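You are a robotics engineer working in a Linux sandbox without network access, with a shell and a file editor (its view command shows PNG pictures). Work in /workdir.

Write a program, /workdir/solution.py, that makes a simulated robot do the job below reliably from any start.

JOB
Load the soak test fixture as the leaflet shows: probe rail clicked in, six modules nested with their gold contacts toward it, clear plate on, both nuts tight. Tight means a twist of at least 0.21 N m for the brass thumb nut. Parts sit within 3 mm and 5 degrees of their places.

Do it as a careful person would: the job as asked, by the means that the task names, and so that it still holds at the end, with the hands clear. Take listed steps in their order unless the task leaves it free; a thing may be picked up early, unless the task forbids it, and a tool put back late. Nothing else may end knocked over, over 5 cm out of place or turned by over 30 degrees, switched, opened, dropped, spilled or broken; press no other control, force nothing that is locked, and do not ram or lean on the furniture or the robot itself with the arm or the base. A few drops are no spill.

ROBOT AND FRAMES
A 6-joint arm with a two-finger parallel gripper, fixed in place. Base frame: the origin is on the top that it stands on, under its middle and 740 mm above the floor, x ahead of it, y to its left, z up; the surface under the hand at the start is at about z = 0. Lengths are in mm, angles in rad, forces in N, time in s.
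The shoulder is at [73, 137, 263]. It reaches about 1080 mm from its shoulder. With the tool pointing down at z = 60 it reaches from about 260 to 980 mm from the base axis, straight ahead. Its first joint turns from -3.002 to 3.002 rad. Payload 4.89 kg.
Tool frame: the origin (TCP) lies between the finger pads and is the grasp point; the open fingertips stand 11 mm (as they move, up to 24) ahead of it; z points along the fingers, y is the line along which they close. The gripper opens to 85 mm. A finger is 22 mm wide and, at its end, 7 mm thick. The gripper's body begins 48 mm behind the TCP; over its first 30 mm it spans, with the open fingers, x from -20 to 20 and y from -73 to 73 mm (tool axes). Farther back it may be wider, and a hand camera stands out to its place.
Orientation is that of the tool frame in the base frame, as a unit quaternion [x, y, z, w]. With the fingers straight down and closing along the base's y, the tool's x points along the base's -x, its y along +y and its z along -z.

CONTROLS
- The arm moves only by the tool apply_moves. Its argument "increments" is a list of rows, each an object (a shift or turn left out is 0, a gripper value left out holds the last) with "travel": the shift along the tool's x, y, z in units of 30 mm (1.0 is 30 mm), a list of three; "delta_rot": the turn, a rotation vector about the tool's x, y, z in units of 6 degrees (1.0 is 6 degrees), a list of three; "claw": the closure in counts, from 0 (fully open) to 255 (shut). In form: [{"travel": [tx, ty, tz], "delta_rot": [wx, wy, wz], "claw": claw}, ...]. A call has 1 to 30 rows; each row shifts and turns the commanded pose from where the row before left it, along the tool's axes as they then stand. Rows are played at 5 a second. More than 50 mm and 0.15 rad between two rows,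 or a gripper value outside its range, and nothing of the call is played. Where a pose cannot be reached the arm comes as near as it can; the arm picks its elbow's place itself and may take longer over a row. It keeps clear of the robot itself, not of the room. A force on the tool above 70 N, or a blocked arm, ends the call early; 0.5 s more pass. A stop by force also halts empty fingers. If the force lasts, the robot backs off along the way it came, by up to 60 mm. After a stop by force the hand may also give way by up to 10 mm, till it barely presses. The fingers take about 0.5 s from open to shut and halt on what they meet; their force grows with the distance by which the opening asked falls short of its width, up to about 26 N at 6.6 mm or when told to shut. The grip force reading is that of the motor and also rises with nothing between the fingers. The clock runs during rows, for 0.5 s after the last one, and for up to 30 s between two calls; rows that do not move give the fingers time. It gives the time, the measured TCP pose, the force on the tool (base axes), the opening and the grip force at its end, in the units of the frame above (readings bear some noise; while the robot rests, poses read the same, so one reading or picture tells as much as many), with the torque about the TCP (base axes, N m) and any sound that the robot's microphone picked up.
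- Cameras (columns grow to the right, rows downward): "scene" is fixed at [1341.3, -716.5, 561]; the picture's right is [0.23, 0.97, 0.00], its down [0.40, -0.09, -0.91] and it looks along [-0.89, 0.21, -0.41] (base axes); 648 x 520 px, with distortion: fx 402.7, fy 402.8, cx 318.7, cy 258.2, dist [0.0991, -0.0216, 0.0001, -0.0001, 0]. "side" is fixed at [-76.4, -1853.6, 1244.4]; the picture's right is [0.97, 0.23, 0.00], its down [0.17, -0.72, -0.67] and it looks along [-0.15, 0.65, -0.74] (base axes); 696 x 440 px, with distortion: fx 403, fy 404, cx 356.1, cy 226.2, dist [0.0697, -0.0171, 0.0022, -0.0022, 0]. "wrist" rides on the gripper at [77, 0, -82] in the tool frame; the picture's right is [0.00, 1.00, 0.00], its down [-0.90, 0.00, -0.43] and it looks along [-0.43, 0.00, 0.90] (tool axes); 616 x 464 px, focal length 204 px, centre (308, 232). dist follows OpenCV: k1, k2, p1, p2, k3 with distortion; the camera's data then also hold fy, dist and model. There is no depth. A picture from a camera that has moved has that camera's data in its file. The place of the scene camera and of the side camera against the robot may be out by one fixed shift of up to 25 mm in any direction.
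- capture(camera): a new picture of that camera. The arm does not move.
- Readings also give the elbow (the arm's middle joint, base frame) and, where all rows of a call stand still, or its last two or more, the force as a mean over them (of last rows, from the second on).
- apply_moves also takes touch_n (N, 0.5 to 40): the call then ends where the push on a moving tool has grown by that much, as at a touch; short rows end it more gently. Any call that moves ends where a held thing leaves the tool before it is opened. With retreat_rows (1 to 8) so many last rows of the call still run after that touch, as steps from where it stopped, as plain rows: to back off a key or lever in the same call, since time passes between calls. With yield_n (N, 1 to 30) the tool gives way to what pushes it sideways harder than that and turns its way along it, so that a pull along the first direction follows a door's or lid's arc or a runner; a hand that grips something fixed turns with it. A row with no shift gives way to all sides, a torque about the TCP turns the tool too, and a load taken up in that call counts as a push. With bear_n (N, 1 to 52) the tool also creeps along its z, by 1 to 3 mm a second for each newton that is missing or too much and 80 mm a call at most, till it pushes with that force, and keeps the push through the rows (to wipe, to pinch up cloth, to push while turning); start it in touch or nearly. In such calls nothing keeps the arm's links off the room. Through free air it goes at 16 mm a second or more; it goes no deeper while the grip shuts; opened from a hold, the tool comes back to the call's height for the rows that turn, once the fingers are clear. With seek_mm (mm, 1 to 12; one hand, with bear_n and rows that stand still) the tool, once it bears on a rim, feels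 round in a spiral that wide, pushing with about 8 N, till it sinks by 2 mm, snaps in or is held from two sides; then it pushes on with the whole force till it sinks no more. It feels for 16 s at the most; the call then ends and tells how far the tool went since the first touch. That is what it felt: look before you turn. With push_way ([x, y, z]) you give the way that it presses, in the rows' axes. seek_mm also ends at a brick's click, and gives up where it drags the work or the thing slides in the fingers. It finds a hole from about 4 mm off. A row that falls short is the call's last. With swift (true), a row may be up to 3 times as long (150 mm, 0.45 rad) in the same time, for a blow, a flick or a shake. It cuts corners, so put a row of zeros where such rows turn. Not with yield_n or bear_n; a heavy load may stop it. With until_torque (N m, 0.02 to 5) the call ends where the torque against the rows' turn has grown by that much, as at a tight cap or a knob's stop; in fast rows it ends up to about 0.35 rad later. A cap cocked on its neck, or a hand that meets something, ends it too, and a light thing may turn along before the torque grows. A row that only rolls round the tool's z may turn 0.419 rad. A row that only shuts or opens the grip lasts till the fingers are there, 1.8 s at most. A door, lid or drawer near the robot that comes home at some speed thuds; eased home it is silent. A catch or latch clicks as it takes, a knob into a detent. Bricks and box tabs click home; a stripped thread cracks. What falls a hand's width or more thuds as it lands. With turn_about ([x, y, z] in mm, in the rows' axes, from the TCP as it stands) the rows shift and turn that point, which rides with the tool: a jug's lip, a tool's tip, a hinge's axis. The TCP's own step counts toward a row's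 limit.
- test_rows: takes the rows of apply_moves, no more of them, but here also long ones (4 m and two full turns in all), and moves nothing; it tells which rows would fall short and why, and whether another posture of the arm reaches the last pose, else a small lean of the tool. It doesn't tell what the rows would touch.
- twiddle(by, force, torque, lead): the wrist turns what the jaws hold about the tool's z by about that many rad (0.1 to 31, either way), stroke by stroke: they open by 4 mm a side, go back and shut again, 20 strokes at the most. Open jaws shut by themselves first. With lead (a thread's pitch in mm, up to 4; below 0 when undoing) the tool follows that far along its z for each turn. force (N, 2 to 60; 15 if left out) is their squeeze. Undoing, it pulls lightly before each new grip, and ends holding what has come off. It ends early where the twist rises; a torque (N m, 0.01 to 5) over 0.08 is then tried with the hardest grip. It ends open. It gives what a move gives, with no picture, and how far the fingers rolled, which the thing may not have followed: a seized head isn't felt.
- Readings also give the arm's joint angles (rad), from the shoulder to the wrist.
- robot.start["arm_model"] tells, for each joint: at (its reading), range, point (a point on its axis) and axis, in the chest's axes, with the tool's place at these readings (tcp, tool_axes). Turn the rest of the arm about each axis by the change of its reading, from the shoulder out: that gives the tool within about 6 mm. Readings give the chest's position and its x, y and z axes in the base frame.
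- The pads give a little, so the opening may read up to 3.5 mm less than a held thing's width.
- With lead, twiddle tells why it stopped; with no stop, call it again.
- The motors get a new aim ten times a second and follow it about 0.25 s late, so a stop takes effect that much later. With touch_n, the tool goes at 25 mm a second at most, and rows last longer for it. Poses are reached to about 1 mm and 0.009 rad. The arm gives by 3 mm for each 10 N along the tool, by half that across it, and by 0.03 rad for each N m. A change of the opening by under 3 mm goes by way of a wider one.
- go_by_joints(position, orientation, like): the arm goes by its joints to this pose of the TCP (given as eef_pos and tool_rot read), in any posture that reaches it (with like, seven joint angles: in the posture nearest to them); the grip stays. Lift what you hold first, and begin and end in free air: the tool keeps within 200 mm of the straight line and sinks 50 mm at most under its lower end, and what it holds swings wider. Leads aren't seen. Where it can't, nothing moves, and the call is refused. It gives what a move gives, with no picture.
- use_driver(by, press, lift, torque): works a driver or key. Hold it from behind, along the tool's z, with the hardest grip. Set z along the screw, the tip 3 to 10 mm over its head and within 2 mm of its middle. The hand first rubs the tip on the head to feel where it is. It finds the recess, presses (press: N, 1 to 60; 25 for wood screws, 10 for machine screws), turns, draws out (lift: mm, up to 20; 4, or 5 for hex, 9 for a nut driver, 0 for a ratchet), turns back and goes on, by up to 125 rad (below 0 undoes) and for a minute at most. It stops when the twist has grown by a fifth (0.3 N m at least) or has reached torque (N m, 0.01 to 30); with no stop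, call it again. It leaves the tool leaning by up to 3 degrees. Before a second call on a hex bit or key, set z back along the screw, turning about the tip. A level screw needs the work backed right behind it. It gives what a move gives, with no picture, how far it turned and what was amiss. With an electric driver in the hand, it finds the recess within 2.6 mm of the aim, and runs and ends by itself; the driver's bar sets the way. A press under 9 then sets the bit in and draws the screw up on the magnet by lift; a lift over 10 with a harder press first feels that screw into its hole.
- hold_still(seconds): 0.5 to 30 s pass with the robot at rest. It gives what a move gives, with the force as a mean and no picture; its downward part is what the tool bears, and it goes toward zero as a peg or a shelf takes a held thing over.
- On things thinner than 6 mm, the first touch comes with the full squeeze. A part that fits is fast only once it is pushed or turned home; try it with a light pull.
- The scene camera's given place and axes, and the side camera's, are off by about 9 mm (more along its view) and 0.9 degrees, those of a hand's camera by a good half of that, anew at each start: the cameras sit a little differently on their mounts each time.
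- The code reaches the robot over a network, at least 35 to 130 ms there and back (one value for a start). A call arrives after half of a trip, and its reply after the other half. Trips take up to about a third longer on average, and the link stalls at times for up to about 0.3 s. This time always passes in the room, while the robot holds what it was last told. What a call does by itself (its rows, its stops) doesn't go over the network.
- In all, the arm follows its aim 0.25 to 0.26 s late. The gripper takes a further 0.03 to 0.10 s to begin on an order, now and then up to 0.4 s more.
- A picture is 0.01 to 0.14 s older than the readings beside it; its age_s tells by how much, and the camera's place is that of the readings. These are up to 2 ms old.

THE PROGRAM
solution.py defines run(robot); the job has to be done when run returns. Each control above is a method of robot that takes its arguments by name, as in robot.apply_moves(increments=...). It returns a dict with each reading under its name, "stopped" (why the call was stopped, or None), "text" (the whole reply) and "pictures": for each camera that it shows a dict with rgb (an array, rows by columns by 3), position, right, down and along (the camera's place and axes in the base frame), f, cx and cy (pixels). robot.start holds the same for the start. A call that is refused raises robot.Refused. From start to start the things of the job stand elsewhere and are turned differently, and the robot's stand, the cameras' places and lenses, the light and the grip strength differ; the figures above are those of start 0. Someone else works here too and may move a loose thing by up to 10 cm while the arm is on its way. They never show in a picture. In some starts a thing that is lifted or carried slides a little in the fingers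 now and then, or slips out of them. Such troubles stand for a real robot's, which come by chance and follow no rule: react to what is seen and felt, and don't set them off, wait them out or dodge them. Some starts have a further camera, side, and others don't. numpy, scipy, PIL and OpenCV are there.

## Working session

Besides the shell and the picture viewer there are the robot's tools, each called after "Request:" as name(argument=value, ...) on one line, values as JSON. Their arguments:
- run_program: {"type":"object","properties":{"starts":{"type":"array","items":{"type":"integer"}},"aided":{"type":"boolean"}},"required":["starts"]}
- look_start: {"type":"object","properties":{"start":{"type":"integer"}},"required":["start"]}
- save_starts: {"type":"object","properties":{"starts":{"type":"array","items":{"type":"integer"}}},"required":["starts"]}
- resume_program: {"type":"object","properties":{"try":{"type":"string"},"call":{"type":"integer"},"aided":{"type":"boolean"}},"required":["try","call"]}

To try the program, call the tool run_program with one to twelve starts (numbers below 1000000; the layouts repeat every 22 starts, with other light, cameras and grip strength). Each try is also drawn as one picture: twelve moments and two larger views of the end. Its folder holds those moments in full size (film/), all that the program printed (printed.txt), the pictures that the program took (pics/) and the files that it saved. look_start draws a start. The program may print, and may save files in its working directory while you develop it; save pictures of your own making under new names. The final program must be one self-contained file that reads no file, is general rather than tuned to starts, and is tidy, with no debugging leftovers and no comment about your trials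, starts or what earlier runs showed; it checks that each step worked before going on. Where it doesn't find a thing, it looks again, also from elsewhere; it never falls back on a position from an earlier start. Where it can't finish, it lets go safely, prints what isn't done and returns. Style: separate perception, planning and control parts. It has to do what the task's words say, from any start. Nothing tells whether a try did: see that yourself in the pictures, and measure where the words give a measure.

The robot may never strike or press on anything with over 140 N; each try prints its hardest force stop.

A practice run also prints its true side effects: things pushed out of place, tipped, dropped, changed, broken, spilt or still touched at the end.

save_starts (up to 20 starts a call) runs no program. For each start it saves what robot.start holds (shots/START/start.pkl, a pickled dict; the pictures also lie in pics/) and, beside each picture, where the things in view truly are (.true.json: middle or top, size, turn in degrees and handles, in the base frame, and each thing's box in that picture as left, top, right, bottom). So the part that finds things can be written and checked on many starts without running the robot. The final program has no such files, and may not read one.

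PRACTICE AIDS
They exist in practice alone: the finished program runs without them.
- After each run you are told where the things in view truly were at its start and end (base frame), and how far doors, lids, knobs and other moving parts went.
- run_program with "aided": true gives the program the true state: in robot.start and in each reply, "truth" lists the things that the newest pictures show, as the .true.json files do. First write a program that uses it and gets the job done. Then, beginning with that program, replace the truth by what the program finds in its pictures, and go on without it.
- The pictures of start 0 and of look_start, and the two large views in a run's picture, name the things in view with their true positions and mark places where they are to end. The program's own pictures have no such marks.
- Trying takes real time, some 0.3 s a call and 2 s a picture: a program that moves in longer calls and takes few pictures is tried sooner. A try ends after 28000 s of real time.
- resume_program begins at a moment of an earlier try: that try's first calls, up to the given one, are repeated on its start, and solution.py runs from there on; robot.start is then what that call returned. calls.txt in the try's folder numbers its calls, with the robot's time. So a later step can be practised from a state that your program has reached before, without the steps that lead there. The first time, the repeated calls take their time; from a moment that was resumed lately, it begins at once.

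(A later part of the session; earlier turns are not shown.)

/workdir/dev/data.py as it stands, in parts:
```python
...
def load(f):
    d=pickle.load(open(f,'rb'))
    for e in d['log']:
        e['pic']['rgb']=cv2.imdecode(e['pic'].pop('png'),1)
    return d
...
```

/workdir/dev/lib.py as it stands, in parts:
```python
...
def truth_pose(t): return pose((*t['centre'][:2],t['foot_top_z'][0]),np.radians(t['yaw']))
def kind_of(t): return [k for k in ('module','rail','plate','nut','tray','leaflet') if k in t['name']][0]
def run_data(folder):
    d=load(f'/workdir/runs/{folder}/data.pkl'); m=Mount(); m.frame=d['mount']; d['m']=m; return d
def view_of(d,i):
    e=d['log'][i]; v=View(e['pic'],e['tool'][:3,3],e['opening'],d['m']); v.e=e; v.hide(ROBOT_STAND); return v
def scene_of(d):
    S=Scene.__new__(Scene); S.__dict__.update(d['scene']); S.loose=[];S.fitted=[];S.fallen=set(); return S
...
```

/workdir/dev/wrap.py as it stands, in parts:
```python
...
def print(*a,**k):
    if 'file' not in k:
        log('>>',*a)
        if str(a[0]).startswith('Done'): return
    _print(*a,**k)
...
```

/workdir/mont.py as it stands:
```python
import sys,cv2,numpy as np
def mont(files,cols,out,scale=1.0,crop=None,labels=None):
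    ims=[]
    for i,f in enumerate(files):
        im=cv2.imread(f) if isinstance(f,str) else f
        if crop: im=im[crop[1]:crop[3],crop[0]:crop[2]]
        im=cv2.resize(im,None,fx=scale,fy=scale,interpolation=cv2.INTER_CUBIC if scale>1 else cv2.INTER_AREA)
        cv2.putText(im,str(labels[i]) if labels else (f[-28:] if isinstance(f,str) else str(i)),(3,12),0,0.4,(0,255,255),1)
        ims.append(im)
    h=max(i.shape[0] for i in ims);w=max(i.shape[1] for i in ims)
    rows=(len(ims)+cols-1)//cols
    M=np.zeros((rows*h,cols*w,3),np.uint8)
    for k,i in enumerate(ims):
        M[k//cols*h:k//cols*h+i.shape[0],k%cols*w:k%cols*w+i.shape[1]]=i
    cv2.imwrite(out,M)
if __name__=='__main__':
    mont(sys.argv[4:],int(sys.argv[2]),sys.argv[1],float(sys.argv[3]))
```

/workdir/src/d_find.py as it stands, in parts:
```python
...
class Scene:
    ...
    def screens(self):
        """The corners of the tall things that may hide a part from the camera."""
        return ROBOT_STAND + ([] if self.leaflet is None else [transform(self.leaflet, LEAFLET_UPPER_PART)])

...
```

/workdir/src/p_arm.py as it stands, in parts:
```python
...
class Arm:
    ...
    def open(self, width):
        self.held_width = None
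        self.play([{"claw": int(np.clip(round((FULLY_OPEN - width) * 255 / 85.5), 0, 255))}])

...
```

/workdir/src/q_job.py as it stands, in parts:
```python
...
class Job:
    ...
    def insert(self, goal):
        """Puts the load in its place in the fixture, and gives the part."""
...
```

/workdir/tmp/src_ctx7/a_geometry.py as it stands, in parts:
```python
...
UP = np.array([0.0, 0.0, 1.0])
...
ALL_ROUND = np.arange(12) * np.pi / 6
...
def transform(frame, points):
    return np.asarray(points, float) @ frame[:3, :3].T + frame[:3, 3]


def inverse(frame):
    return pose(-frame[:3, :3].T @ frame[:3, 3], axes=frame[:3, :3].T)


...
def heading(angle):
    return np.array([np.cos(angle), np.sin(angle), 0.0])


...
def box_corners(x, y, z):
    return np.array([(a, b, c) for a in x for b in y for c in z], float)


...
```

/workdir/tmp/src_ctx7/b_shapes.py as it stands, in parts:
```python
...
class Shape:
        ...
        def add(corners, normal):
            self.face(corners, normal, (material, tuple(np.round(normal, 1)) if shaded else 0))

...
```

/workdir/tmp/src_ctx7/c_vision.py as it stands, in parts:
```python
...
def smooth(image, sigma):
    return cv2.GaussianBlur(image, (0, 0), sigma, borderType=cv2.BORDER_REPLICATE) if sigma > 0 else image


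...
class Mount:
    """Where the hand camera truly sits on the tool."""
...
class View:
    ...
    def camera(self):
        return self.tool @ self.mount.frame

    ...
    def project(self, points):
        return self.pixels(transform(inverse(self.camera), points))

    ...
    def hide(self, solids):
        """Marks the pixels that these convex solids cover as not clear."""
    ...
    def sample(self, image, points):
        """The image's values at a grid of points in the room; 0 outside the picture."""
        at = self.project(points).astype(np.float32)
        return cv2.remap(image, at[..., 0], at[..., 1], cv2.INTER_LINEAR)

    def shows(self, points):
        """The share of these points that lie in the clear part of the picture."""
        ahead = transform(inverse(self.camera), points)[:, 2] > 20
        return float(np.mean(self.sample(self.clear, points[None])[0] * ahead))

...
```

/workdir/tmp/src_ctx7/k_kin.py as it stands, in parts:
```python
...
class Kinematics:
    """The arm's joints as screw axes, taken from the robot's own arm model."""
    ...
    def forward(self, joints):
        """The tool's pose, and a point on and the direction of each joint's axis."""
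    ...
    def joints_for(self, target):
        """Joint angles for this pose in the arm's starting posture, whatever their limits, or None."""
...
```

```bash
cd /workdir; cat src/c_vision.py
```

```text
# =====================================================================================
# Perception: pictures, and fitting a shape to them
# =====================================================================================

CAMERA_ON_TOOL = pose((77, 0, -82), axes=nearest_rotation([[0, -0.903, -0.43], [1, 0, 0], [0, -0.43, 0.903]]))


def fingertip_reach(opening):
    """How far the fingertips stand ahead of the TCP."""
    return float(np.interp(opening, [16, 28, 44, 60, 85], [24.2, 23.7, 22.0, 18.9, 10.9]))


def smooth(image, sigma):
    return cv2.GaussianBlur(image, (0, 0), sigma, borderType=cv2.BORDER_REPLICATE) if sigma > 0 else image


def ramp(value, low, high):
    return np.clip((value - low) / (high - low), 0, 1).astype(np.float32)


class Mount:
    """Where the hand camera truly sits on the tool."""

    def __init__(self):
        self.frame = CAMERA_ON_TOOL


class View:
    """One picture of the hand camera, with the tool's pose and the colour classes of its pixels."""

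    def __init__(self, picture, place, opening, mount):
        rgb = np.asarray(picture["rgb"])
        self.focal, self.centre = picture["f"], np.array([picture["cx"], picture["cy"]]) - 0.5
        axes = nearest_rotation(np.transpose([picture["right"], picture["down"], picture["along"]]))
        self.tool = pose(place, axes=axes @ CAMERA_ON_TOOL[:3, :3].T)
        self.mount, self.earlier = mount, None
        self.rgb = rgb.astype(np.float32)
        self.size = np.array(rgb.shape[1::-1])
        self.clear = 1 - self.hand_mask(opening)
        self.grey = self.rgb.mean(axis=2)
        red, green, blue = np.moveaxis(smooth(self.rgb, 0.7), 2, 0)
        hand = np.s_[-15:, self.size[0] // 4:-self.size[0] // 4]
        tints = [(a - b) / ((red + green + blue) / 3 + 60) for a, b in ((blue, red), (red, green), (green, blue))]
        cool, rosy, warm = [tint - np.median(tint[hand]) for tint in tints]
        blueness = cool / np.clip(np.percentile(cool[self.clear > 0], 85), 0.11, 0.25)
        self.maps = {"bench": ramp(blueness, 0.25, 0.6), "gold": ramp(warm, 0.12, 0.22), "red": ramp(rosy, 0.3, 0.45),
                     "tray": ramp(rosy, 0.08, 0.17) * ramp(-warm, -0.06, 0.0) * ramp(-rosy, -0.45, -0.3)}
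        self.maps["plain"] = 1 - np.clip(sum(self.maps.values()), 0, 1)
        blue_parts = self.grey[self.maps["bench"] > 0.9]
        level = np.median(blue_parts if blue_parts.size > 500 else self.grey)
        self.maps["white"] = self.maps["plain"] * ramp(self.grey / level, 1.05, 1.35)
        self.maps["solid"] = 1 - np.clip(self.maps["bench"] + self.maps["tray"], 0, 1)

    @property
    def camera(self):
        return self.tool @ self.mount.frame

    def pixels(self, in_camera):
        return in_camera[..., :2] / np.maximum(in_camera[..., 2:], 1.0) * self.focal + self.centre

    def project(self, points):
        return self.pixels(transform(inverse(self.camera), points))

    def hand_mask(self, opening):
        mask = np.zeros(self.size[::-1], np.uint8)
        inner, tip = opening / 2 - 0.5, fingertip_reach(opening) + 1
        solids = [box_corners((-8, 20), (-40, 40), (-51, -70))]
        for side in (-1, 1):
            finger = box_corners((-12, 12), (side * inner, side * (inner + 11)), (tip, -60))
            solids.append(np.r_[finger, box_corners([20], [side * 73], (-45, -70))])
        for solid in solids:
            outline = self.pixels(transform(inverse(self.mount.frame), solid))
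            cv2.fillConvexPoly(mask, cv2.convexHull(np.round(outline).astype(np.int32)), 1)
        return mask.astype(np.float32)

    def hide(self, solids):
        """Marks the pixels that these convex solids cover as not clear."""
        mask = np.zeros(self.size[::-1], np.uint8)
        for solid in solids:
            points = transform(inverse(self.camera), solid)
            front, back = points[points[:, 2] >= 10], points[points[:, 2] < 10]
            cuts = [a + (b - a) * (a[2] - 10) / (a[2] - b[2]) for a in front for b in back]
            if len(front):
                outline = np.round(self.pixels(np.vstack([front] + cuts))).astype(np.int32)
                cv2.fillConvexPoly(mask, cv2.convexHull(outline), 1)
        self.clear = self.clear * (1 - cv2.dilate(mask, np.ones((9, 9), np.uint8)))

    def sample(self, image, points):
        """The image's values at a grid of points in the room; 0 outside the picture."""
        at = self.project(points).astype(np.float32)
        return cv2.remap(image, at[..., 0], at[..., 1], cv2.INTER_LINEAR)

    def shows(self, points):
        """The share of these points that lie in the clear part of the picture."""
        ahead = transform(inverse(self.camera), points)[:, 2] > 20
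        return float(np.mean(self.sample(self.clear, points[None])[0] * ahead))

    def borders(self, points):
        """The borders seen on a grid of points, as complex numbers that turn twice as fast as a border's normal."""
        down, along = np.gradient(np.log(smooth(self.sample(self.rgb, points), 0.7) + 15), axis=(0, 1))
        field = np.mean((along + 1j * down) ** 2, axis=2)
        field *= ramp(np.sqrt(np.abs(field)), 0.012, 0.05) / (np.abs(field) + 1e-12) * self.sample(self.clear, points)
        if self.earlier is not None:
            field *= 1 - np.clip((field * self.earlier.borders(points).conj()).real / (np.abs(field) ** 2 + 1e-3), 0, 1)
        return field

    def compare(self, earlier, height):
        """Leaves out the borders that an earlier view from the same place shows too, and maps the new ones."""
        self.earlier, camera = earlier, self.camera
        pixels = np.dstack(np.meshgrid(*map(np.arange, self.size)))
        rays = np.dstack([(pixels - self.centre) / self.focal, np.ones(self.size[::-1])]) @ camera[:3, :3].T
        points = camera[:3, 3] + rays * (height - camera[2, 3]) / np.minimum(rays[..., 2:], -0.05)
        self.maps["new"] = np.abs(self.borders(points)).astype(np.float32)

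    def window(self, shape, relative, margin):
        """The part of the picture that holds a shape, as (corner, size), or None."""
        points = transform(relative, shape.hull)
        if points[:, 2].min() < 15:
            return None
        outline = self.pixels(points)
        low = np.maximum(np.floor(outline.min(0) - margin), 0).astype(int)
        high = np.minimum(np.ceil(outline.max(0) + margin), self.size).astype(int)
        return (low, high - low) if (high - low).min() > 2 * margin else None

    def render(self, shape, relative, window, scale):
        """Patch numbers and inverse depths of a shape that stands at `relative` in the camera's frame."""
        corner, size = window
        points = transform(relative, shape.corners)
        normals = shape.normals @ relative[:3, :3].T
        offsets = np.sum(normals * points[shape.starts[:-1]], axis=1)
        outline = (self.pixels(points) - corner + 0.5) * scale - 0.5
        rays = [(((np.arange(size[i] * scale) + 0.5) / scale - 0.5 + corner[i] - self.centre[i]) / self.focal)
                .astype(np.float32) for i in (0, 1)]
        patches = np.zeros(size[::-1] * scale, np.uint8)
        nearness = np.zeros(size[::-1] * scale, np.float32)
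        for i in np.flatnonzero(offsets < -1):
            polygon = outline[shape.starts[i]:shape.starts[i + 1]]
            x0, y0 = np.maximum(polygon.min(0), 0).astype(int)
            x1, y1 = np.minimum(polygon.max(0) + 1, size * scale).astype(int)
            if x1 <= x0 or y1 <= y0:
                continue
            xs, ys = np.arange(x0, x1, dtype=np.float32), np.arange(y0, y1, dtype=np.float32)[:, None]
            edges = (np.roll(polygon, -1, axis=0) - polygon).astype(np.float32)
            sense = np.sign(np.sum(polygon[:, 0] * edges[:, 1] - polygon[:, 1] * edges[:, 0]))
            a, b, c = (normals[i] / offsets[i]).astype(np.float32)
            near = a * rays[0][x0:x1] + (b * rays[1][y0:y1, None] + c)
            shown = near > nearness[y0:y1, x0:x1]
            for (px, py), (ex, ey) in zip(polygon.tolist(), (edges * sense).tolist()):
                shown &= ex * (ys - py) >= ey * (xs - px)
            patches[y0:y1, x0:x1][shown] = shape.patch_of[i]
            np.copyto(nearness[y0:y1, x0:x1], near, where=shown)
        return patches, nearness


def crop(image, window):
    (x, y), (width, height) = window
    return image[y:y + height, x:x + width]


def shrink(image, window):
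    return cv2.resize(image, tuple(int(n) for n in window[1]), interpolation=cv2.INTER_AREA)


def find_edges(shape, relative, view, reach):
    """Where the picture shows the borders of a shape's materials, looked for within `reach` pixels.

    Gives the shape's points, the pixels found, the borders' normals in the picture and weights."""
    window, scale = view.window(shape, relative, 4), 2
    if window is None:
        return np.zeros((0, 3)), np.zeros((0, 2)), np.zeros((0, 2)), np.zeros(0)
    patches, nearness = view.render(shape, relative, window, scale)
    points = transform(relative, shape.marks)
    at = view.pixels(points)
    along = view.pixels(points + shape.tangents @ relative[:3, :3].T) - at
    along /= np.linalg.norm(along, axis=1, keepdims=True) + 1e-9
    across = along[:, ::-1] * [1, -1]
    across *= np.sign(np.sum(across * (at - view.pixels(transform(relative, shape.inward))), axis=1))[:, None]

    def beside(image, offset):
        spot = np.floor((at + across * offset - window[0] + 0.5) * scale).astype(int)
        x, y = np.clip(spot, 0, window[1] * scale - 1).T
        return image[y, x]

    own, other = shape.patch_of[shape.face_of], beside(patches, 0.8)
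    facing = np.sum((shape.normals @ relative[:3, :3].T)[shape.face_of] * points, axis=1) < 0
    usable = facing & (beside(patches, -0.6) == own) & (beside(patches, -1.8) == own) & (beside(patches, 1.8) == other)
    usable &= (shape.materials[own] != shape.materials[other]) & (beside(nearness, 0.8) * (points[:, 2] - 1.5) < 1)
    usable &= (shape.materials[own] != "clutter") & (shape.materials[other] != "clutter")
    usable &= np.all((at > 3) & (at < view.size - 4), axis=1)
    for offset in (-reach - 1.5, reach + 1.5):
        x, y = np.clip(at + offset * across, 0, view.size - 1).astype(int).T
        usable &= view.clear[y, x] > 0
    if not usable.any():
        return np.zeros((0, 3)), np.zeros((0, 2)), np.zeros((0, 2)), np.zeros(0)
    at, along, across = at[usable], along[usable], across[usable]
    contrast = (shape.tones[other] - shape.tones[own])[usable, None]

    offsets = np.arange(-reach - 1.5, reach + 1.51, 0.25)
    line = (at[:, None] + offsets[:, None] * across[:, None]).astype(np.float32)
    profile = sum(cv2.remap(view.rgb, line + (k * along[:, None]).astype(np.float32), None, cv2.INTER_CUBIC)
                  for k in (-0.8, 0, 0.8)) / 3
    change, offsets = profile[:, 6:] - profile[:, :-6], offsets[3:-3]
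    strength = np.linalg.norm(change, axis=2) * ((np.abs(contrast) < 0.18) | (change.sum(axis=2) * contrast > 0))
    peaks = strength * (strength >= ndimage.maximum_filter1d(strength, 5, axis=1)) * (np.abs(offsets) <= reach)
    best = np.argmax(np.sqrt(peaks) * np.exp(-0.5 * (offsets / reach) ** 2), axis=1)
    height = peaks[np.arange(len(best)), best]
    crest = np.maximum(strength - 0.7 * height[:, None], 0) * (np.abs(offsets - offsets[best, None]) <= 1.0)
    found = at + across * ((crest @ offsets) / (crest.sum(axis=1) + 1e-9))[:, None]
    return shape.marks[usable], found, across, ramp(height, 6, 25)


def edge_support(shape, frame, views):
    """The share of a shape's borders that the pictures show where they should be."""
    hits = []
    for view in views:
        marks, found, across, trust = find_edges(shape, inverse(view.camera) @ frame, view, 3)
        hits += list(trust * (np.abs(np.sum((view.project(transform(frame, marks)) - found) * across, axis=1)) < 0.9))
    return sum(hits) / (len(hits) + 10)


def slide(images, kernel):
    """The sum under a kernel at every place where it lies wholly on the images."""
    size = [fft.next_fast_len(n, True) for n in images.shape[-2:]]
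    sums = fft.irfft2(fft.rfft2(images, size) * np.conj(fft.rfft2(kernel.astype(np.float32), size)), size)
    return sums[..., :images.shape[-2] - kernel.shape[0] + 1, :images.shape[-1] - kernel.shape[1] + 1]


def correlate(image, template, weight, floor):
    """Weighted normalised correlation at every shift; contrast below `floor` counts for little."""
    weight = weight / (weight.sum() + 1e-6)
    template = template - np.sum(weight * template)
    image = image - image.mean()
    (mean, square), product = slide(np.stack([image, image * image]), weight), slide(image, weight * template)
    return product / np.sqrt((np.maximum(square - mean ** 2, 0) + floor ** 2) * np.sum(weight * template ** 2) + 1e-9)


def likeness(shape, frame, view, shifts):
    """How much a picture looks like the shape, for a grid of shifts in the room; None if it isn't in view."""
    relative, middle = inverse(view.camera) @ frame, transform(frame, shape.middle)
    window = view.window(shape, relative, 4)
    if window is None or crop(view.clear, window).mean() < 0.9:
        return None
    patches, _ = view.render(shape, relative, window, 2)
    cover = smooth(shrink((patches > 0).astype(np.float32), window), 0.7)
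    tones = smooth(shrink(shape.tones[patches], window), 0.7)
    moves = view.project(middle + shifts) - view.project(middle)
    slack = int(np.abs(moves).max()) + 1
    size, centre = (window[1] + 2 * slack).tolist(), (window[0] + (window[1] - 1) / 2).tolist()
    pattern = correlate(cv2.getRectSubPix(view.grey, size, centre), tones, ramp(cover, 0.6, 1), 4)
    outline = correlate(cv2.getRectSubPix(view.maps["solid"], size, centre), cover, np.ones_like(cover), 0.1)
    both = ((pattern + outline) / 2).astype(np.float32)
    return cv2.remap(both, (moves + slack).astype(np.float32), None, cv2.INTER_LINEAR)


def best_shift(shape, frame, views, reach):
    """The likeness over all views, and the pose, at the best level shift within reach."""
    steps = np.arange(-reach, reach + 0.5)
    shifts = np.dstack([*np.meshgrid(steps, steps), np.zeros((len(steps),) * 2)])
    maps = [image for image in (likeness(shape, frame, view, shifts) for view in views) if image is not None]
    if not maps:
        return 0.0, frame
    mean = np.mean(maps, axis=0)
    spot = np.unravel_index(np.argmax(mean), mean.shape)
    return float(mean[spot]), shifted(frame, shifts[spot])


def border_templates(shape, attitudes, distance, half, cell):
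    """The borders that a shape shows from this distance along z in each attitude, as flattened square grids."""
    normals = shape.normals[shape.face_of]
    outer = np.max(shape.hull @ normals.T, axis=0) < np.sum(shape.marks * normals, axis=1) + 5
    at, along, outward = (attitudes.astype(np.float32) @ vectors[outer].T.astype(np.float32)
                          for vectors in (shape.marks - shape.middle, shape.tangents, normals))
    x, y = np.moveaxis(np.round(at[:, :2] / (1 + at[:, 2:] / distance) / cell).astype(int) + half, 1, 0)
    along = along[:, 0] + 1j * along[:, 1]
    templates = np.zeros((len(attitudes), (2 * half + 1) ** 2), np.complex64)
    np.add.at(templates, (np.arange(len(attitudes))[:, None], y * (2 * half + 1) + x),
              -along * along / (np.abs(along) + 1e-6) * (outward[:, 2] < -0.1))
    templates /= np.maximum(np.abs(templates), 1)
    return templates / np.linalg.norm(templates, axis=1, keepdims=True)


def likely_attitudes(shape, place, views, count):
    """The poses of a small shape near a place, in any attitude, whose borders are most like those in the pictures."""
    half, cell, attitudes = 15, 2, all_attitudes(0.3)
    shifts, scores = box_corners(*[np.arange(-18, 19, cell)] * 3), 0
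    for view in views:
        ray = place - view.camera[:3, 3]
        axes = turn_down(-ray).T
        field = ndimage.gaussian_filter(view.borders(plane_grid(pose(place, axes=axes), (62, 62), 1)), 1.2)
        windows = sliding_window_view(field[::cell, ::cell].astype(np.complex64), (2 * half + 1,) * 2)
        templates = border_templates(shape, axes.T @ attitudes, np.linalg.norm(ray), half, cell)
        matches = templates.view(np.float32) @ windows.reshape(len(windows) ** 2, -1).view(np.float32).T
        x, y = (np.round(shifts @ axes[:, :2] / cell).astype(int) + len(windows) // 2).T
        scores = scores + matches[:, y * len(windows) + x]
    return [pose(place + shifts[np.argmax(scores[i])] - attitudes[i] @ shape.middle, axes=attitudes[i])
            for i in np.argsort(-scores.max(axis=1))[:count]]


def adjust(shape, views, relative_pose, spreads, reaches):
    """The values, about zero and with these spreads, for which relative_pose(values, view) fits all views."""
    spreads = np.asarray(spreads, float)
    free = np.flatnonzero(spreads)

    def values_of(scaled):
        values = np.zeros(len(spreads))
        values[free] = scaled * spreads[free]
        return values

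    def misses(scaled):
        return np.concatenate([np.sum((view.pixels(transform(relative_pose(values_of(scaled), view), marks)) - found)
                                      * across, axis=1) for view, (marks, found, across, _) in zip(views, edges)])

    scaled = np.zeros(len(free))
    for reach in reaches:
        edges = [find_edges(shape, relative_pose(values_of(scaled), view), view, reach) for view in views]
        trust = np.concatenate([edge[3] for edge in edges])
        miss = misses(scaled)
        slopes = np.array([misses(scaled + step) - miss for step in np.eye(len(free)) * 1e-4]).T / 1e-4
        step = np.zeros(len(free))
        for tolerance in reach * np.array([1, 0.7, 0.5, 0.35, 0.3, 0.25, 0.25, 0.25]):
            weight = trust / (tolerance ** 2 + (miss + slopes @ step) ** 2) / 8
            step = -np.linalg.solve(slopes.T * weight @ slopes + np.eye(len(free)), slopes.T @ (weight * miss) + scaled)
        scaled = scaled + step
    return values_of(scaled)


def nudged(frame, values, pivot):
    """The frame shifted by values[:3] and turned by values[3:] about a pivot."""
    turn = rotation(values[3:6])
    return pose(pivot - turn @ pivot + values[:3], axes=turn) @ frame


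RESTING = (20, 20, 0, 0, 0, 0.3)
ANYHOW = (20, 20, 8, 0.3, 0.3, 0.3)
FROM_AFAR = (6, 4, 2.5, 1.5, 1.5)
FROM_NEAR = (2.5, 1.5, 1.5)


def fit_pose(shape, frame, views, spreads=RESTING, reaches=FROM_AFAR, pivot=None):
    """A thing's pose, refined from a rough one."""
    pivot = transform(frame, shape.middle) if pivot is None else pivot
    return nudged(frame, adjust(shape, views, lambda values, view: inverse(view.camera) @ nudged(frame, values, pivot),
                                spreads, reaches), pivot)


def calibrate(fixture, views, mount, reaches):
    """Refines the camera's mount in place and gives the fixture's pose, from views all round it."""
    def mounted(values):
        return CAMERA_ON_TOOL @ nudged(error, values[6:], np.zeros(3))

    def relative_pose(values, view):
        return inverse(view.tool @ mounted(values)) @ nudged(fixture, values, fixture[:3, 3])

    error = inverse(CAMERA_ON_TOOL) @ mount.frame
    values = adjust(SHAPES["fixture"], views, relative_pose, RESTING + (5, 5, 8, 0.02, 0.02, 0.02), reaches)
    mount.frame = mounted(values)
    return nudged(fixture, values, fixture[:3, 3])
```

View /workdir/tmp/a.png

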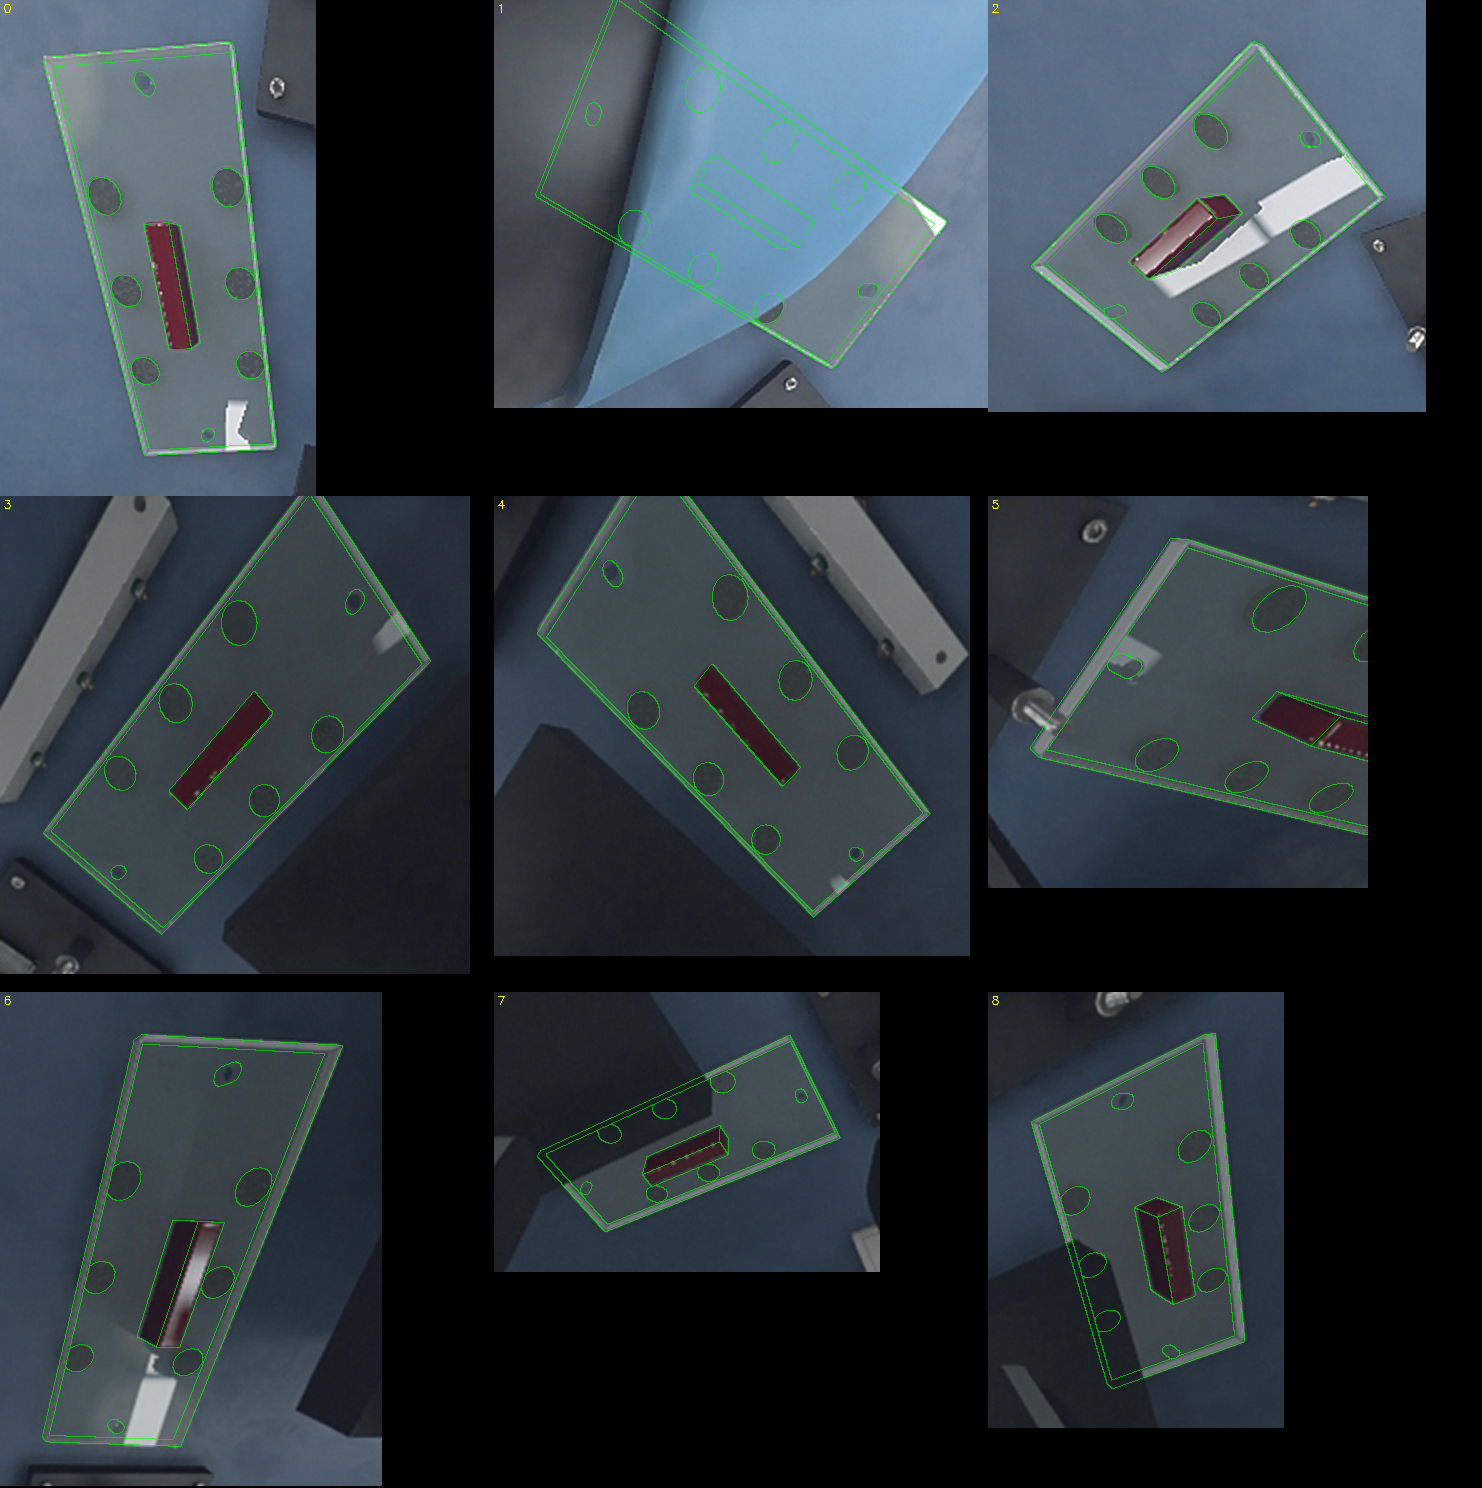

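```bash
cd /workdir; export OMP_NUM_THREADS=1 OPENBLAS_NUM_THREADS=1; ls runs/*/data.pkl | wc -l; ls shots | wc -l; nproc; df -h . | tail -1; cat src/k_kin.py; cat dev/data.py
```

```text
119
22
1
/dev/vda        252G  6.0G   76G   8% /


# =====================================================================================
# Planning: the arm's reach
# =====================================================================================

def tool_yaw(tool):
    return yaw_of(tool[:3, :3] @ FINGERS_DOWN)


def tool_lean(tool):
    """The tool's tilt as a rotation vector in its own yawed frame."""
    return rotation_vector(rotation(-UP * tool_yaw(tool)) @ tool[:3, :3] @ FINGERS_DOWN)


class Kinematics:
    """The arm's joints as screw axes, taken from the robot's own arm model."""

    MARGINS = np.array([0.1, 0.1, 0.16, 0.1, 0.1, 0.07])

    def __init__(self, start):
        model = start["arm_model"]
        chest = pose(start["chest position"], axes=nearest_rotation(np.transpose(start["chest axes"])))
        self.used = [i for i, axis in enumerate(model["axis"]) if np.linalg.norm(axis) > 0.5]
        self.home = np.array(model["at"])[self.used]
        self.limits = np.array(model["range"])[self.used]
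        self.points = transform(chest, model["point"])[self.used]
        axes = np.array(model["axis"])[self.used] @ chest[:3, :3].T
        self.axes = axes / np.linalg.norm(axes, axis=1, keepdims=True)
        self.tool = chest @ pose(model["tcp"], axes=nearest_rotation(np.transpose(model["tool_axes"])))

    def forward(self, joints):
        """The tool's pose, and a point on and the direction of each joint's axis."""
        motion, points, axes = np.eye(4), np.zeros((6, 3)), np.zeros((6, 3))
        for i in range(6):
            points[i] = motion[:3, :3] @ self.points[i] + motion[:3, 3]
            axes[i] = motion[:3, :3] @ self.axes[i]
            step = np.eye(4)
            step[:3, :3] = rotation(axes[i] * (joints[i] - self.home[i]))
            step[:3, 3] = points[i] - step[:3, :3] @ points[i]
            motion = step @ motion
        return motion @ self.tool, points, axes

    def solve(self, target, seed):
        """The joint angles near the seed that give this pose, or None."""
        joints = np.array(seed, float)
        for _ in range(25):
            tool, points, axes = self.forward(joints)
            error = np.r_[target[:3, 3] - tool[:3, 3], 300 * rotation_vector(target[:3, :3] @ tool[:3, :3].T)]
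            if np.linalg.norm(error) < 0.5:
                return joints
            jacobian = np.r_[np.cross(axes, tool[:3, 3] - points).T, 300 * axes.T]
            step = np.linalg.solve(jacobian.T @ jacobian + 25 * np.eye(6), jacobian.T @ error)
            joints += step * min(1.0, 0.4 / np.abs(step).max())
        return None

    def azimuth(self, place):
        return np.arctan2(place[1] - self.points[0, 1], place[0] - self.points[0, 0])

    def radius(self, place):
        return flat_distance(place, self.points[0])

    def joints_for(self, target):
        """Joint angles for this pose in the arm's starting posture, whatever their limits, or None."""
        swing = wrap(self.azimuth(target[:3, 3]) - self.azimuth(self.tool[:3, 3]))
        seed = self.home.copy()
        seed[0] += swing
        seed[5] += wrap(swing - tool_yaw(target) + tool_yaw(self.tool))
        joints = self.solve(target, seed)
        return None if joints is None else np.r_[joints[:5], wrap(joints[5])]

    def within_limits(self, joints, share=1.0):
        """Whether the joints keep this share of their margins from the ends of their ranges."""
        if joints is None:
            return False
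        return bool(np.all(np.minimum(joints - self.limits[:, 0], self.limits[:, 1] - joints) > share * self.MARGINS))

    def glide(self, start, end, step, turn):
        """Poses from start (left out) to end, turning the way round that the wrist's range allows."""
        shift, yaw, lean = end[:3, 3] - start[:3, 3], tool_yaw(start), tool_lean(start)
        yaw_change, lean_change = wrap(tool_yaw(end) - yaw), tool_lean(end) - lean
        before, after = self.joints_for(start), self.joints_for(end)
        if before is not None and after is not None:
            by_joints = after[0] - before[0] - (after[5] - before[5])
            yaw_change += 2 * np.pi * round((by_joints - yaw_change) / (2 * np.pi))
        angle = np.hypot(yaw_change, np.linalg.norm(lean_change))
        count = int(max(1, np.ceil(np.linalg.norm(shift) / step), np.ceil(angle / turn)))
        return [pose(start[:3, 3] + s * shift, yaw + s * yaw_change, rotation(lean + s * lean_change) @ FINGERS_DOWN)
                for s in np.arange(1, count + 1) / count]
import pickle,glob,cv2,numpy as np,sys
sys.path.insert(0,'/workdir')
from mont import mont
def load(f):
    d=pickle.load(open(f,'rb'))
    for e in d['log']:
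        e['pic']['rgb']=cv2.imdecode(e['pic'].pop('png'),1)
    return d
def bgr(e): return np.ascontiguousarray(e['pic']['rgb'][...,::-1])
```

```bash
cd /workdir; export OMP_NUM_THREADS=1 OPENBLAS_NUM_THREADS=1; cat > tmp/cs.py <<'EOF'
import sys; sys.path.insert(0,'/workdir/dev')
from lib import *
import pickle
out=[];seen=set()
for f in sorted(glob.glob('/workdir/runs/*/data.pkl'),reverse=True):
    st=int(f.split('/')[-2].split('start')[1])
    if st in seen: continue
    d=pickle.load(open(f,'rb'))
    if not d.get('scene') or 'mount' not in d or not d['log'][0].get('truth'): continue
    seen.add(st); m=Mount(); m.frame=d['mount']; d['m']=m; S=scene_of(d)
    for i,e in enumerate(d['log']):
        if not(i<16 or i%3==0): continue
        e['pic']['rgb']=cv2.imdecode(e['pic'].pop('png'),1); v=view_of(d,i); v.hide(S.screens())
        sm=smooth(v.rgb,0.7); hand=np.median(sm[-15:,154:-154].reshape(-1,3),axis=0)
        bench=np.median(sm[(v.maps['bench']>0.9)&(v.clear>0)],axis=0)
        for t in e['truth']:
            k=kind_of(t); T=truth_pose(t)
            if t['tilt']>2: continue
            if k=='plate': pts=box_corners(np.linspace(-30,30,7),[-3,3],[38])
            elif k=='tray': pts=box_corners(np.linspace(-90,90,7),[-60,0,60],[4])
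            elif k=='nut': pts=np.array([9.5*heading(a)+UP*14 for a in ALL_ROUND])
            elif k=='rail' and T[2,3]<5: pts=box_corners(np.linspace(-70,70,7),[-5,5],[26])
            else: continue
            P=transform(T,pts)
            if v.shows(P)<0.99 or np.linalg.norm(P[0]-v.camera[:3,3])>620: continue
            out.append((st,i,k,np.median(v.sample(sm,P[None])[0],axis=0),hand,bench,{n:float(np.median(v.sample(v.maps[n],P[None]))) for n in('red','gold','tray','white')}))
pickle.dump(out,open('/workdir/tmp/cs.pkl','wb')); print(len(out),len(seen))
EOF
time python tmp/cs.py
```

```text
5075 81
real	3m29.589s
user	3m26.534s
sys	0m1.594s
```

```bash
cd /workdir; cat > tmp/cs2.py <<'EOF'
import pickle,numpy as np
np.set_printoptions(suppress=True,linewidth=200,precision=2)
O=pickle.load(open('/workdir/tmp/cs.pkl','rb'))
st=np.array([o[0] for o in O]);k=np.array([o[2] for o in O]);c=np.array([o[3] for o in O]);h=np.array([o[4] for o in O]);b=np.array([o[5] for o in O])
def per(val,kind): return np.array([np.median(val[(st==s)&(k==kind)]) for s in np.unique(st) if ((st==s)&(k==kind)).sum()>2])
q=[0,2,10,50,90,98,100]
print('bench level',np.percentile(per(b.mean(1),'nut'),q),'hand',np.percentile(per(h.mean(1),'nut'),q))
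for off in (60,30,15):
  for name,i,j in (('rosy',0,1),('warm',1,2)):
    f=lambda x,o:(x[:,i]-x[:,j])/(x.mean(1)+o)
    v=f(c,off)-f(h,off)
    for kind in ('plate','tray','nut','rail'): print(off,name,kind.ljust(5),'per start',np.percentile(per(v,kind),q),'per view',np.percentile(v[k==kind],[1,5,25,75,95,99]))
for n,kind in (('red','plate'),('gold','nut'),('tray','tray'),('white','rail')):
    v=np.array([o[6][n] for o in O]); print(n,np.percentile(per(v,kind),q),np.percentile(v[k==kind],[1,5,10,25,50]))
EOF
python tmp/cs2.py
```

```text
bench level [ 75.36  81.49  98.4  113.02 129.26 140.6  147.87] hand [ 33.77  37.77  42.8   50.09  57.22  66.56 100.14]
60 rosy plate per start [0.34 0.35 0.4  0.46 0.52 0.57 0.59] per view [0.13 0.24 0.4  0.52 0.59 0.63]
60 rosy tray  per start [0.17 0.18 0.19 0.21 0.23 0.24 0.25] per view [0.16 0.17 0.2  0.22 0.24 0.25]
60 rosy nut   per start [0.09 0.11 0.12 0.15 0.17 0.18 0.19] per view [0.01 0.04 0.12 0.17 0.19 0.21]
60 rosy rail  per start [-0.01  0.    0.01  0.03  0.04  0.06  0.06] per view [-0.01  0.01  0.02  0.04  0.05  0.06]
60 warm plate per start [-0.09 -0.05 -0.04 -0.03 -0.    0.01  0.02] per view [-0.09 -0.07 -0.04 -0.    0.03  0.07]
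60 warm tray  per start [-0.03 -0.02 -0.01  0.01  0.03  0.04  0.04] per view [-0.03 -0.02 -0.    0.02  0.04  0.05]
60 warm nut   per start [0.28 0.29 0.32 0.35 0.38 0.39 0.4 ] per view [0.12 0.21 0.3  0.39 0.44 0.46]
60 warm rail  per start [0.02 0.05 0.06 0.08 0.1  0.12 0.12] per view [0.03 0.05 0.07 0.09 0.12 0.13]
30 rosy plate per start [0.44 0.46 0.52 0.6  0.68 0.73 0.75] per view [0.15 0.3  0.52 0.67 0.76 0.81]
30 rosy tray  per start [0.19 0.21 0.22 0.24 0.26 0.29 0.3 ] per view [0.19 0.21 0.23 0.26 0.28 0.3 ]
30 rosy nut   per start [0.1  0.13 0.16 0.19 0.21 0.22 0.22] per view [0.02 0.05 0.15 0.21 0.23 0.25]
30 rosy rail  per start [0.   0.01 0.02 0.04 0.05 0.07 0.07] per view [0.   0.01 0.03 0.04 0.06 0.07]
30 warm plate per start [-0.11 -0.06 -0.05 -0.03 -0.    0.02  0.03] per view [-0.12 -0.09 -0.05  0.    0.05  0.1 ]
30 warm tray  per start [-0.03 -0.01  0.01  0.02  0.05  0.06  0.06] per view [-0.03 -0.01  0.01  0.04  0.07  0.08]
30 warm nut   per start [0.34 0.34 0.4  0.43 0.46 0.47 0.48] per view [0.15 0.26 0.38 0.47 0.53 0.55]
30 warm rail  per start [0.02 0.08 0.09 0.11 0.13 0.15 0.16] per view [0.04 0.06 0.09 0.13 0.15 0.17]
15 rosy plate per start [0.51 0.55 0.62 0.71 0.8  0.87 0.88] per view [0.17 0.34 0.61 0.8  0.9  0.96]
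15 rosy tray  per start [0.2  0.24 0.25 0.27 0.29 0.31 0.33] per view [0.21 0.23 0.25 0.28 0.3  0.33]
15 rosy nut   per start [0.11 0.14 0.18 0.21 0.23 0.25 0.25] per view [0.02 0.06 0.17 0.23 0.26 0.28]
15 rosy rail  per start [0.02 0.02 0.03 0.04 0.06 0.07 0.08] per view [0.02 0.02 0.03 0.05 0.07 0.08]
15 warm plate per start [-0.12 -0.07 -0.06 -0.03  0.    0.03  0.04] per view [-0.14 -0.1  -0.06  0.01  0.07  0.12]
15 warm tray  per start [-0.03 -0.    0.02  0.04  0.06  0.08  0.09] per view [-0.04 -0.01  0.03  0.06  0.09  0.11]
15 warm nut   per start [0.37 0.38 0.46 0.49 0.52 0.54 0.54] per view [0.18 0.3  0.44 0.53 0.59 0.62]
15 warm rail  per start [0.02 0.09 0.11 0.13 0.16 0.19 0.19] per view [0.04 0.07 0.11 0.15 0.19 0.21]
red [0.27 0.33 0.67 0.97 1.   1.   1.  ] [0.   0.   0.22 0.64 0.98]
gold [1. 1. 1. 1. 1. 1. 1.] [0.02 0.87 1.   1.   1.  ]
tray [0.29 0.34 0.56 0.89 1.   1.   1.  ] [0.17 0.31 0.42 0.69 0.86]
white [0.51 0.97 1.   1.   1.   1.   1.  ] [0.51 1.   1.   1.   1.  ]
```

```bash
cd /workdir; export OMP_NUM_THREADS=1 OPENBLAS_NUM_THREADS=1; cat > tmp/t6.py <<'EOF'
import sys; sys.path.insert(0,'/workdir/dev')
from lib import *
ims=[]
def links(K,joints):
    _,p,a=K.forward(joints)
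    return p,a
for f,ids in (('044_start161',[12,13,18,19]),('044_start153',[13,79,80,81]),('044_start154',[12,13,14,15])):
    d=run_data(f); K=Kinematics(d['start'])
    if not ims: print(K.points,K.axes,K.home,sep='\n')
    for i in ids:
        v=view_of(d,i); j=K.joints_for(v.tool); _,p,a=K.forward(j)
        im=(v.rgb[...,::-1]*(0.7+0.3*v.clear[...,None])*1.3).clip(0,255).astype(np.uint8).copy()
        for A,B,c in ((p[1],p[2],(0,255,0)),(p[1]-100*a[1],p[1]+100*a[1],(0,0,255)),(p[2],p[3],(255,255,0))):
            for q in np.linspace(A,B,11):
                if transform(inverse(v.camera),q)[2]>20: cv2.circle(im,tuple(int(x) for x in v.project(q)),3,c,-1)
        ims.append(im)
mont(ims,3,'tmp/a.png')
EOF
python tmp/t6.py
```

```text
[[ 60.2    0.02 263.1 ]
 [  6.25 127.   263.1 ]
 [  8.01 -14.5  684.7 ]
 [339.15 126.04 529.2 ]
 [289.5  243.02 529.2 ]
 [381.49 282.05 429.1 ]]
[[ 0.    0.    1.  ]
 [-0.39  0.92  0.  ]
 [-0.39  0.92  0.  ]
 [ 0.39 -0.92  0.  ]
 [-0.92 -0.39  0.  ]
 [-0.    0.   -1.  ]]
[ 0.4  -0.13  2.11  1.98  1.57  0.4 ]
```

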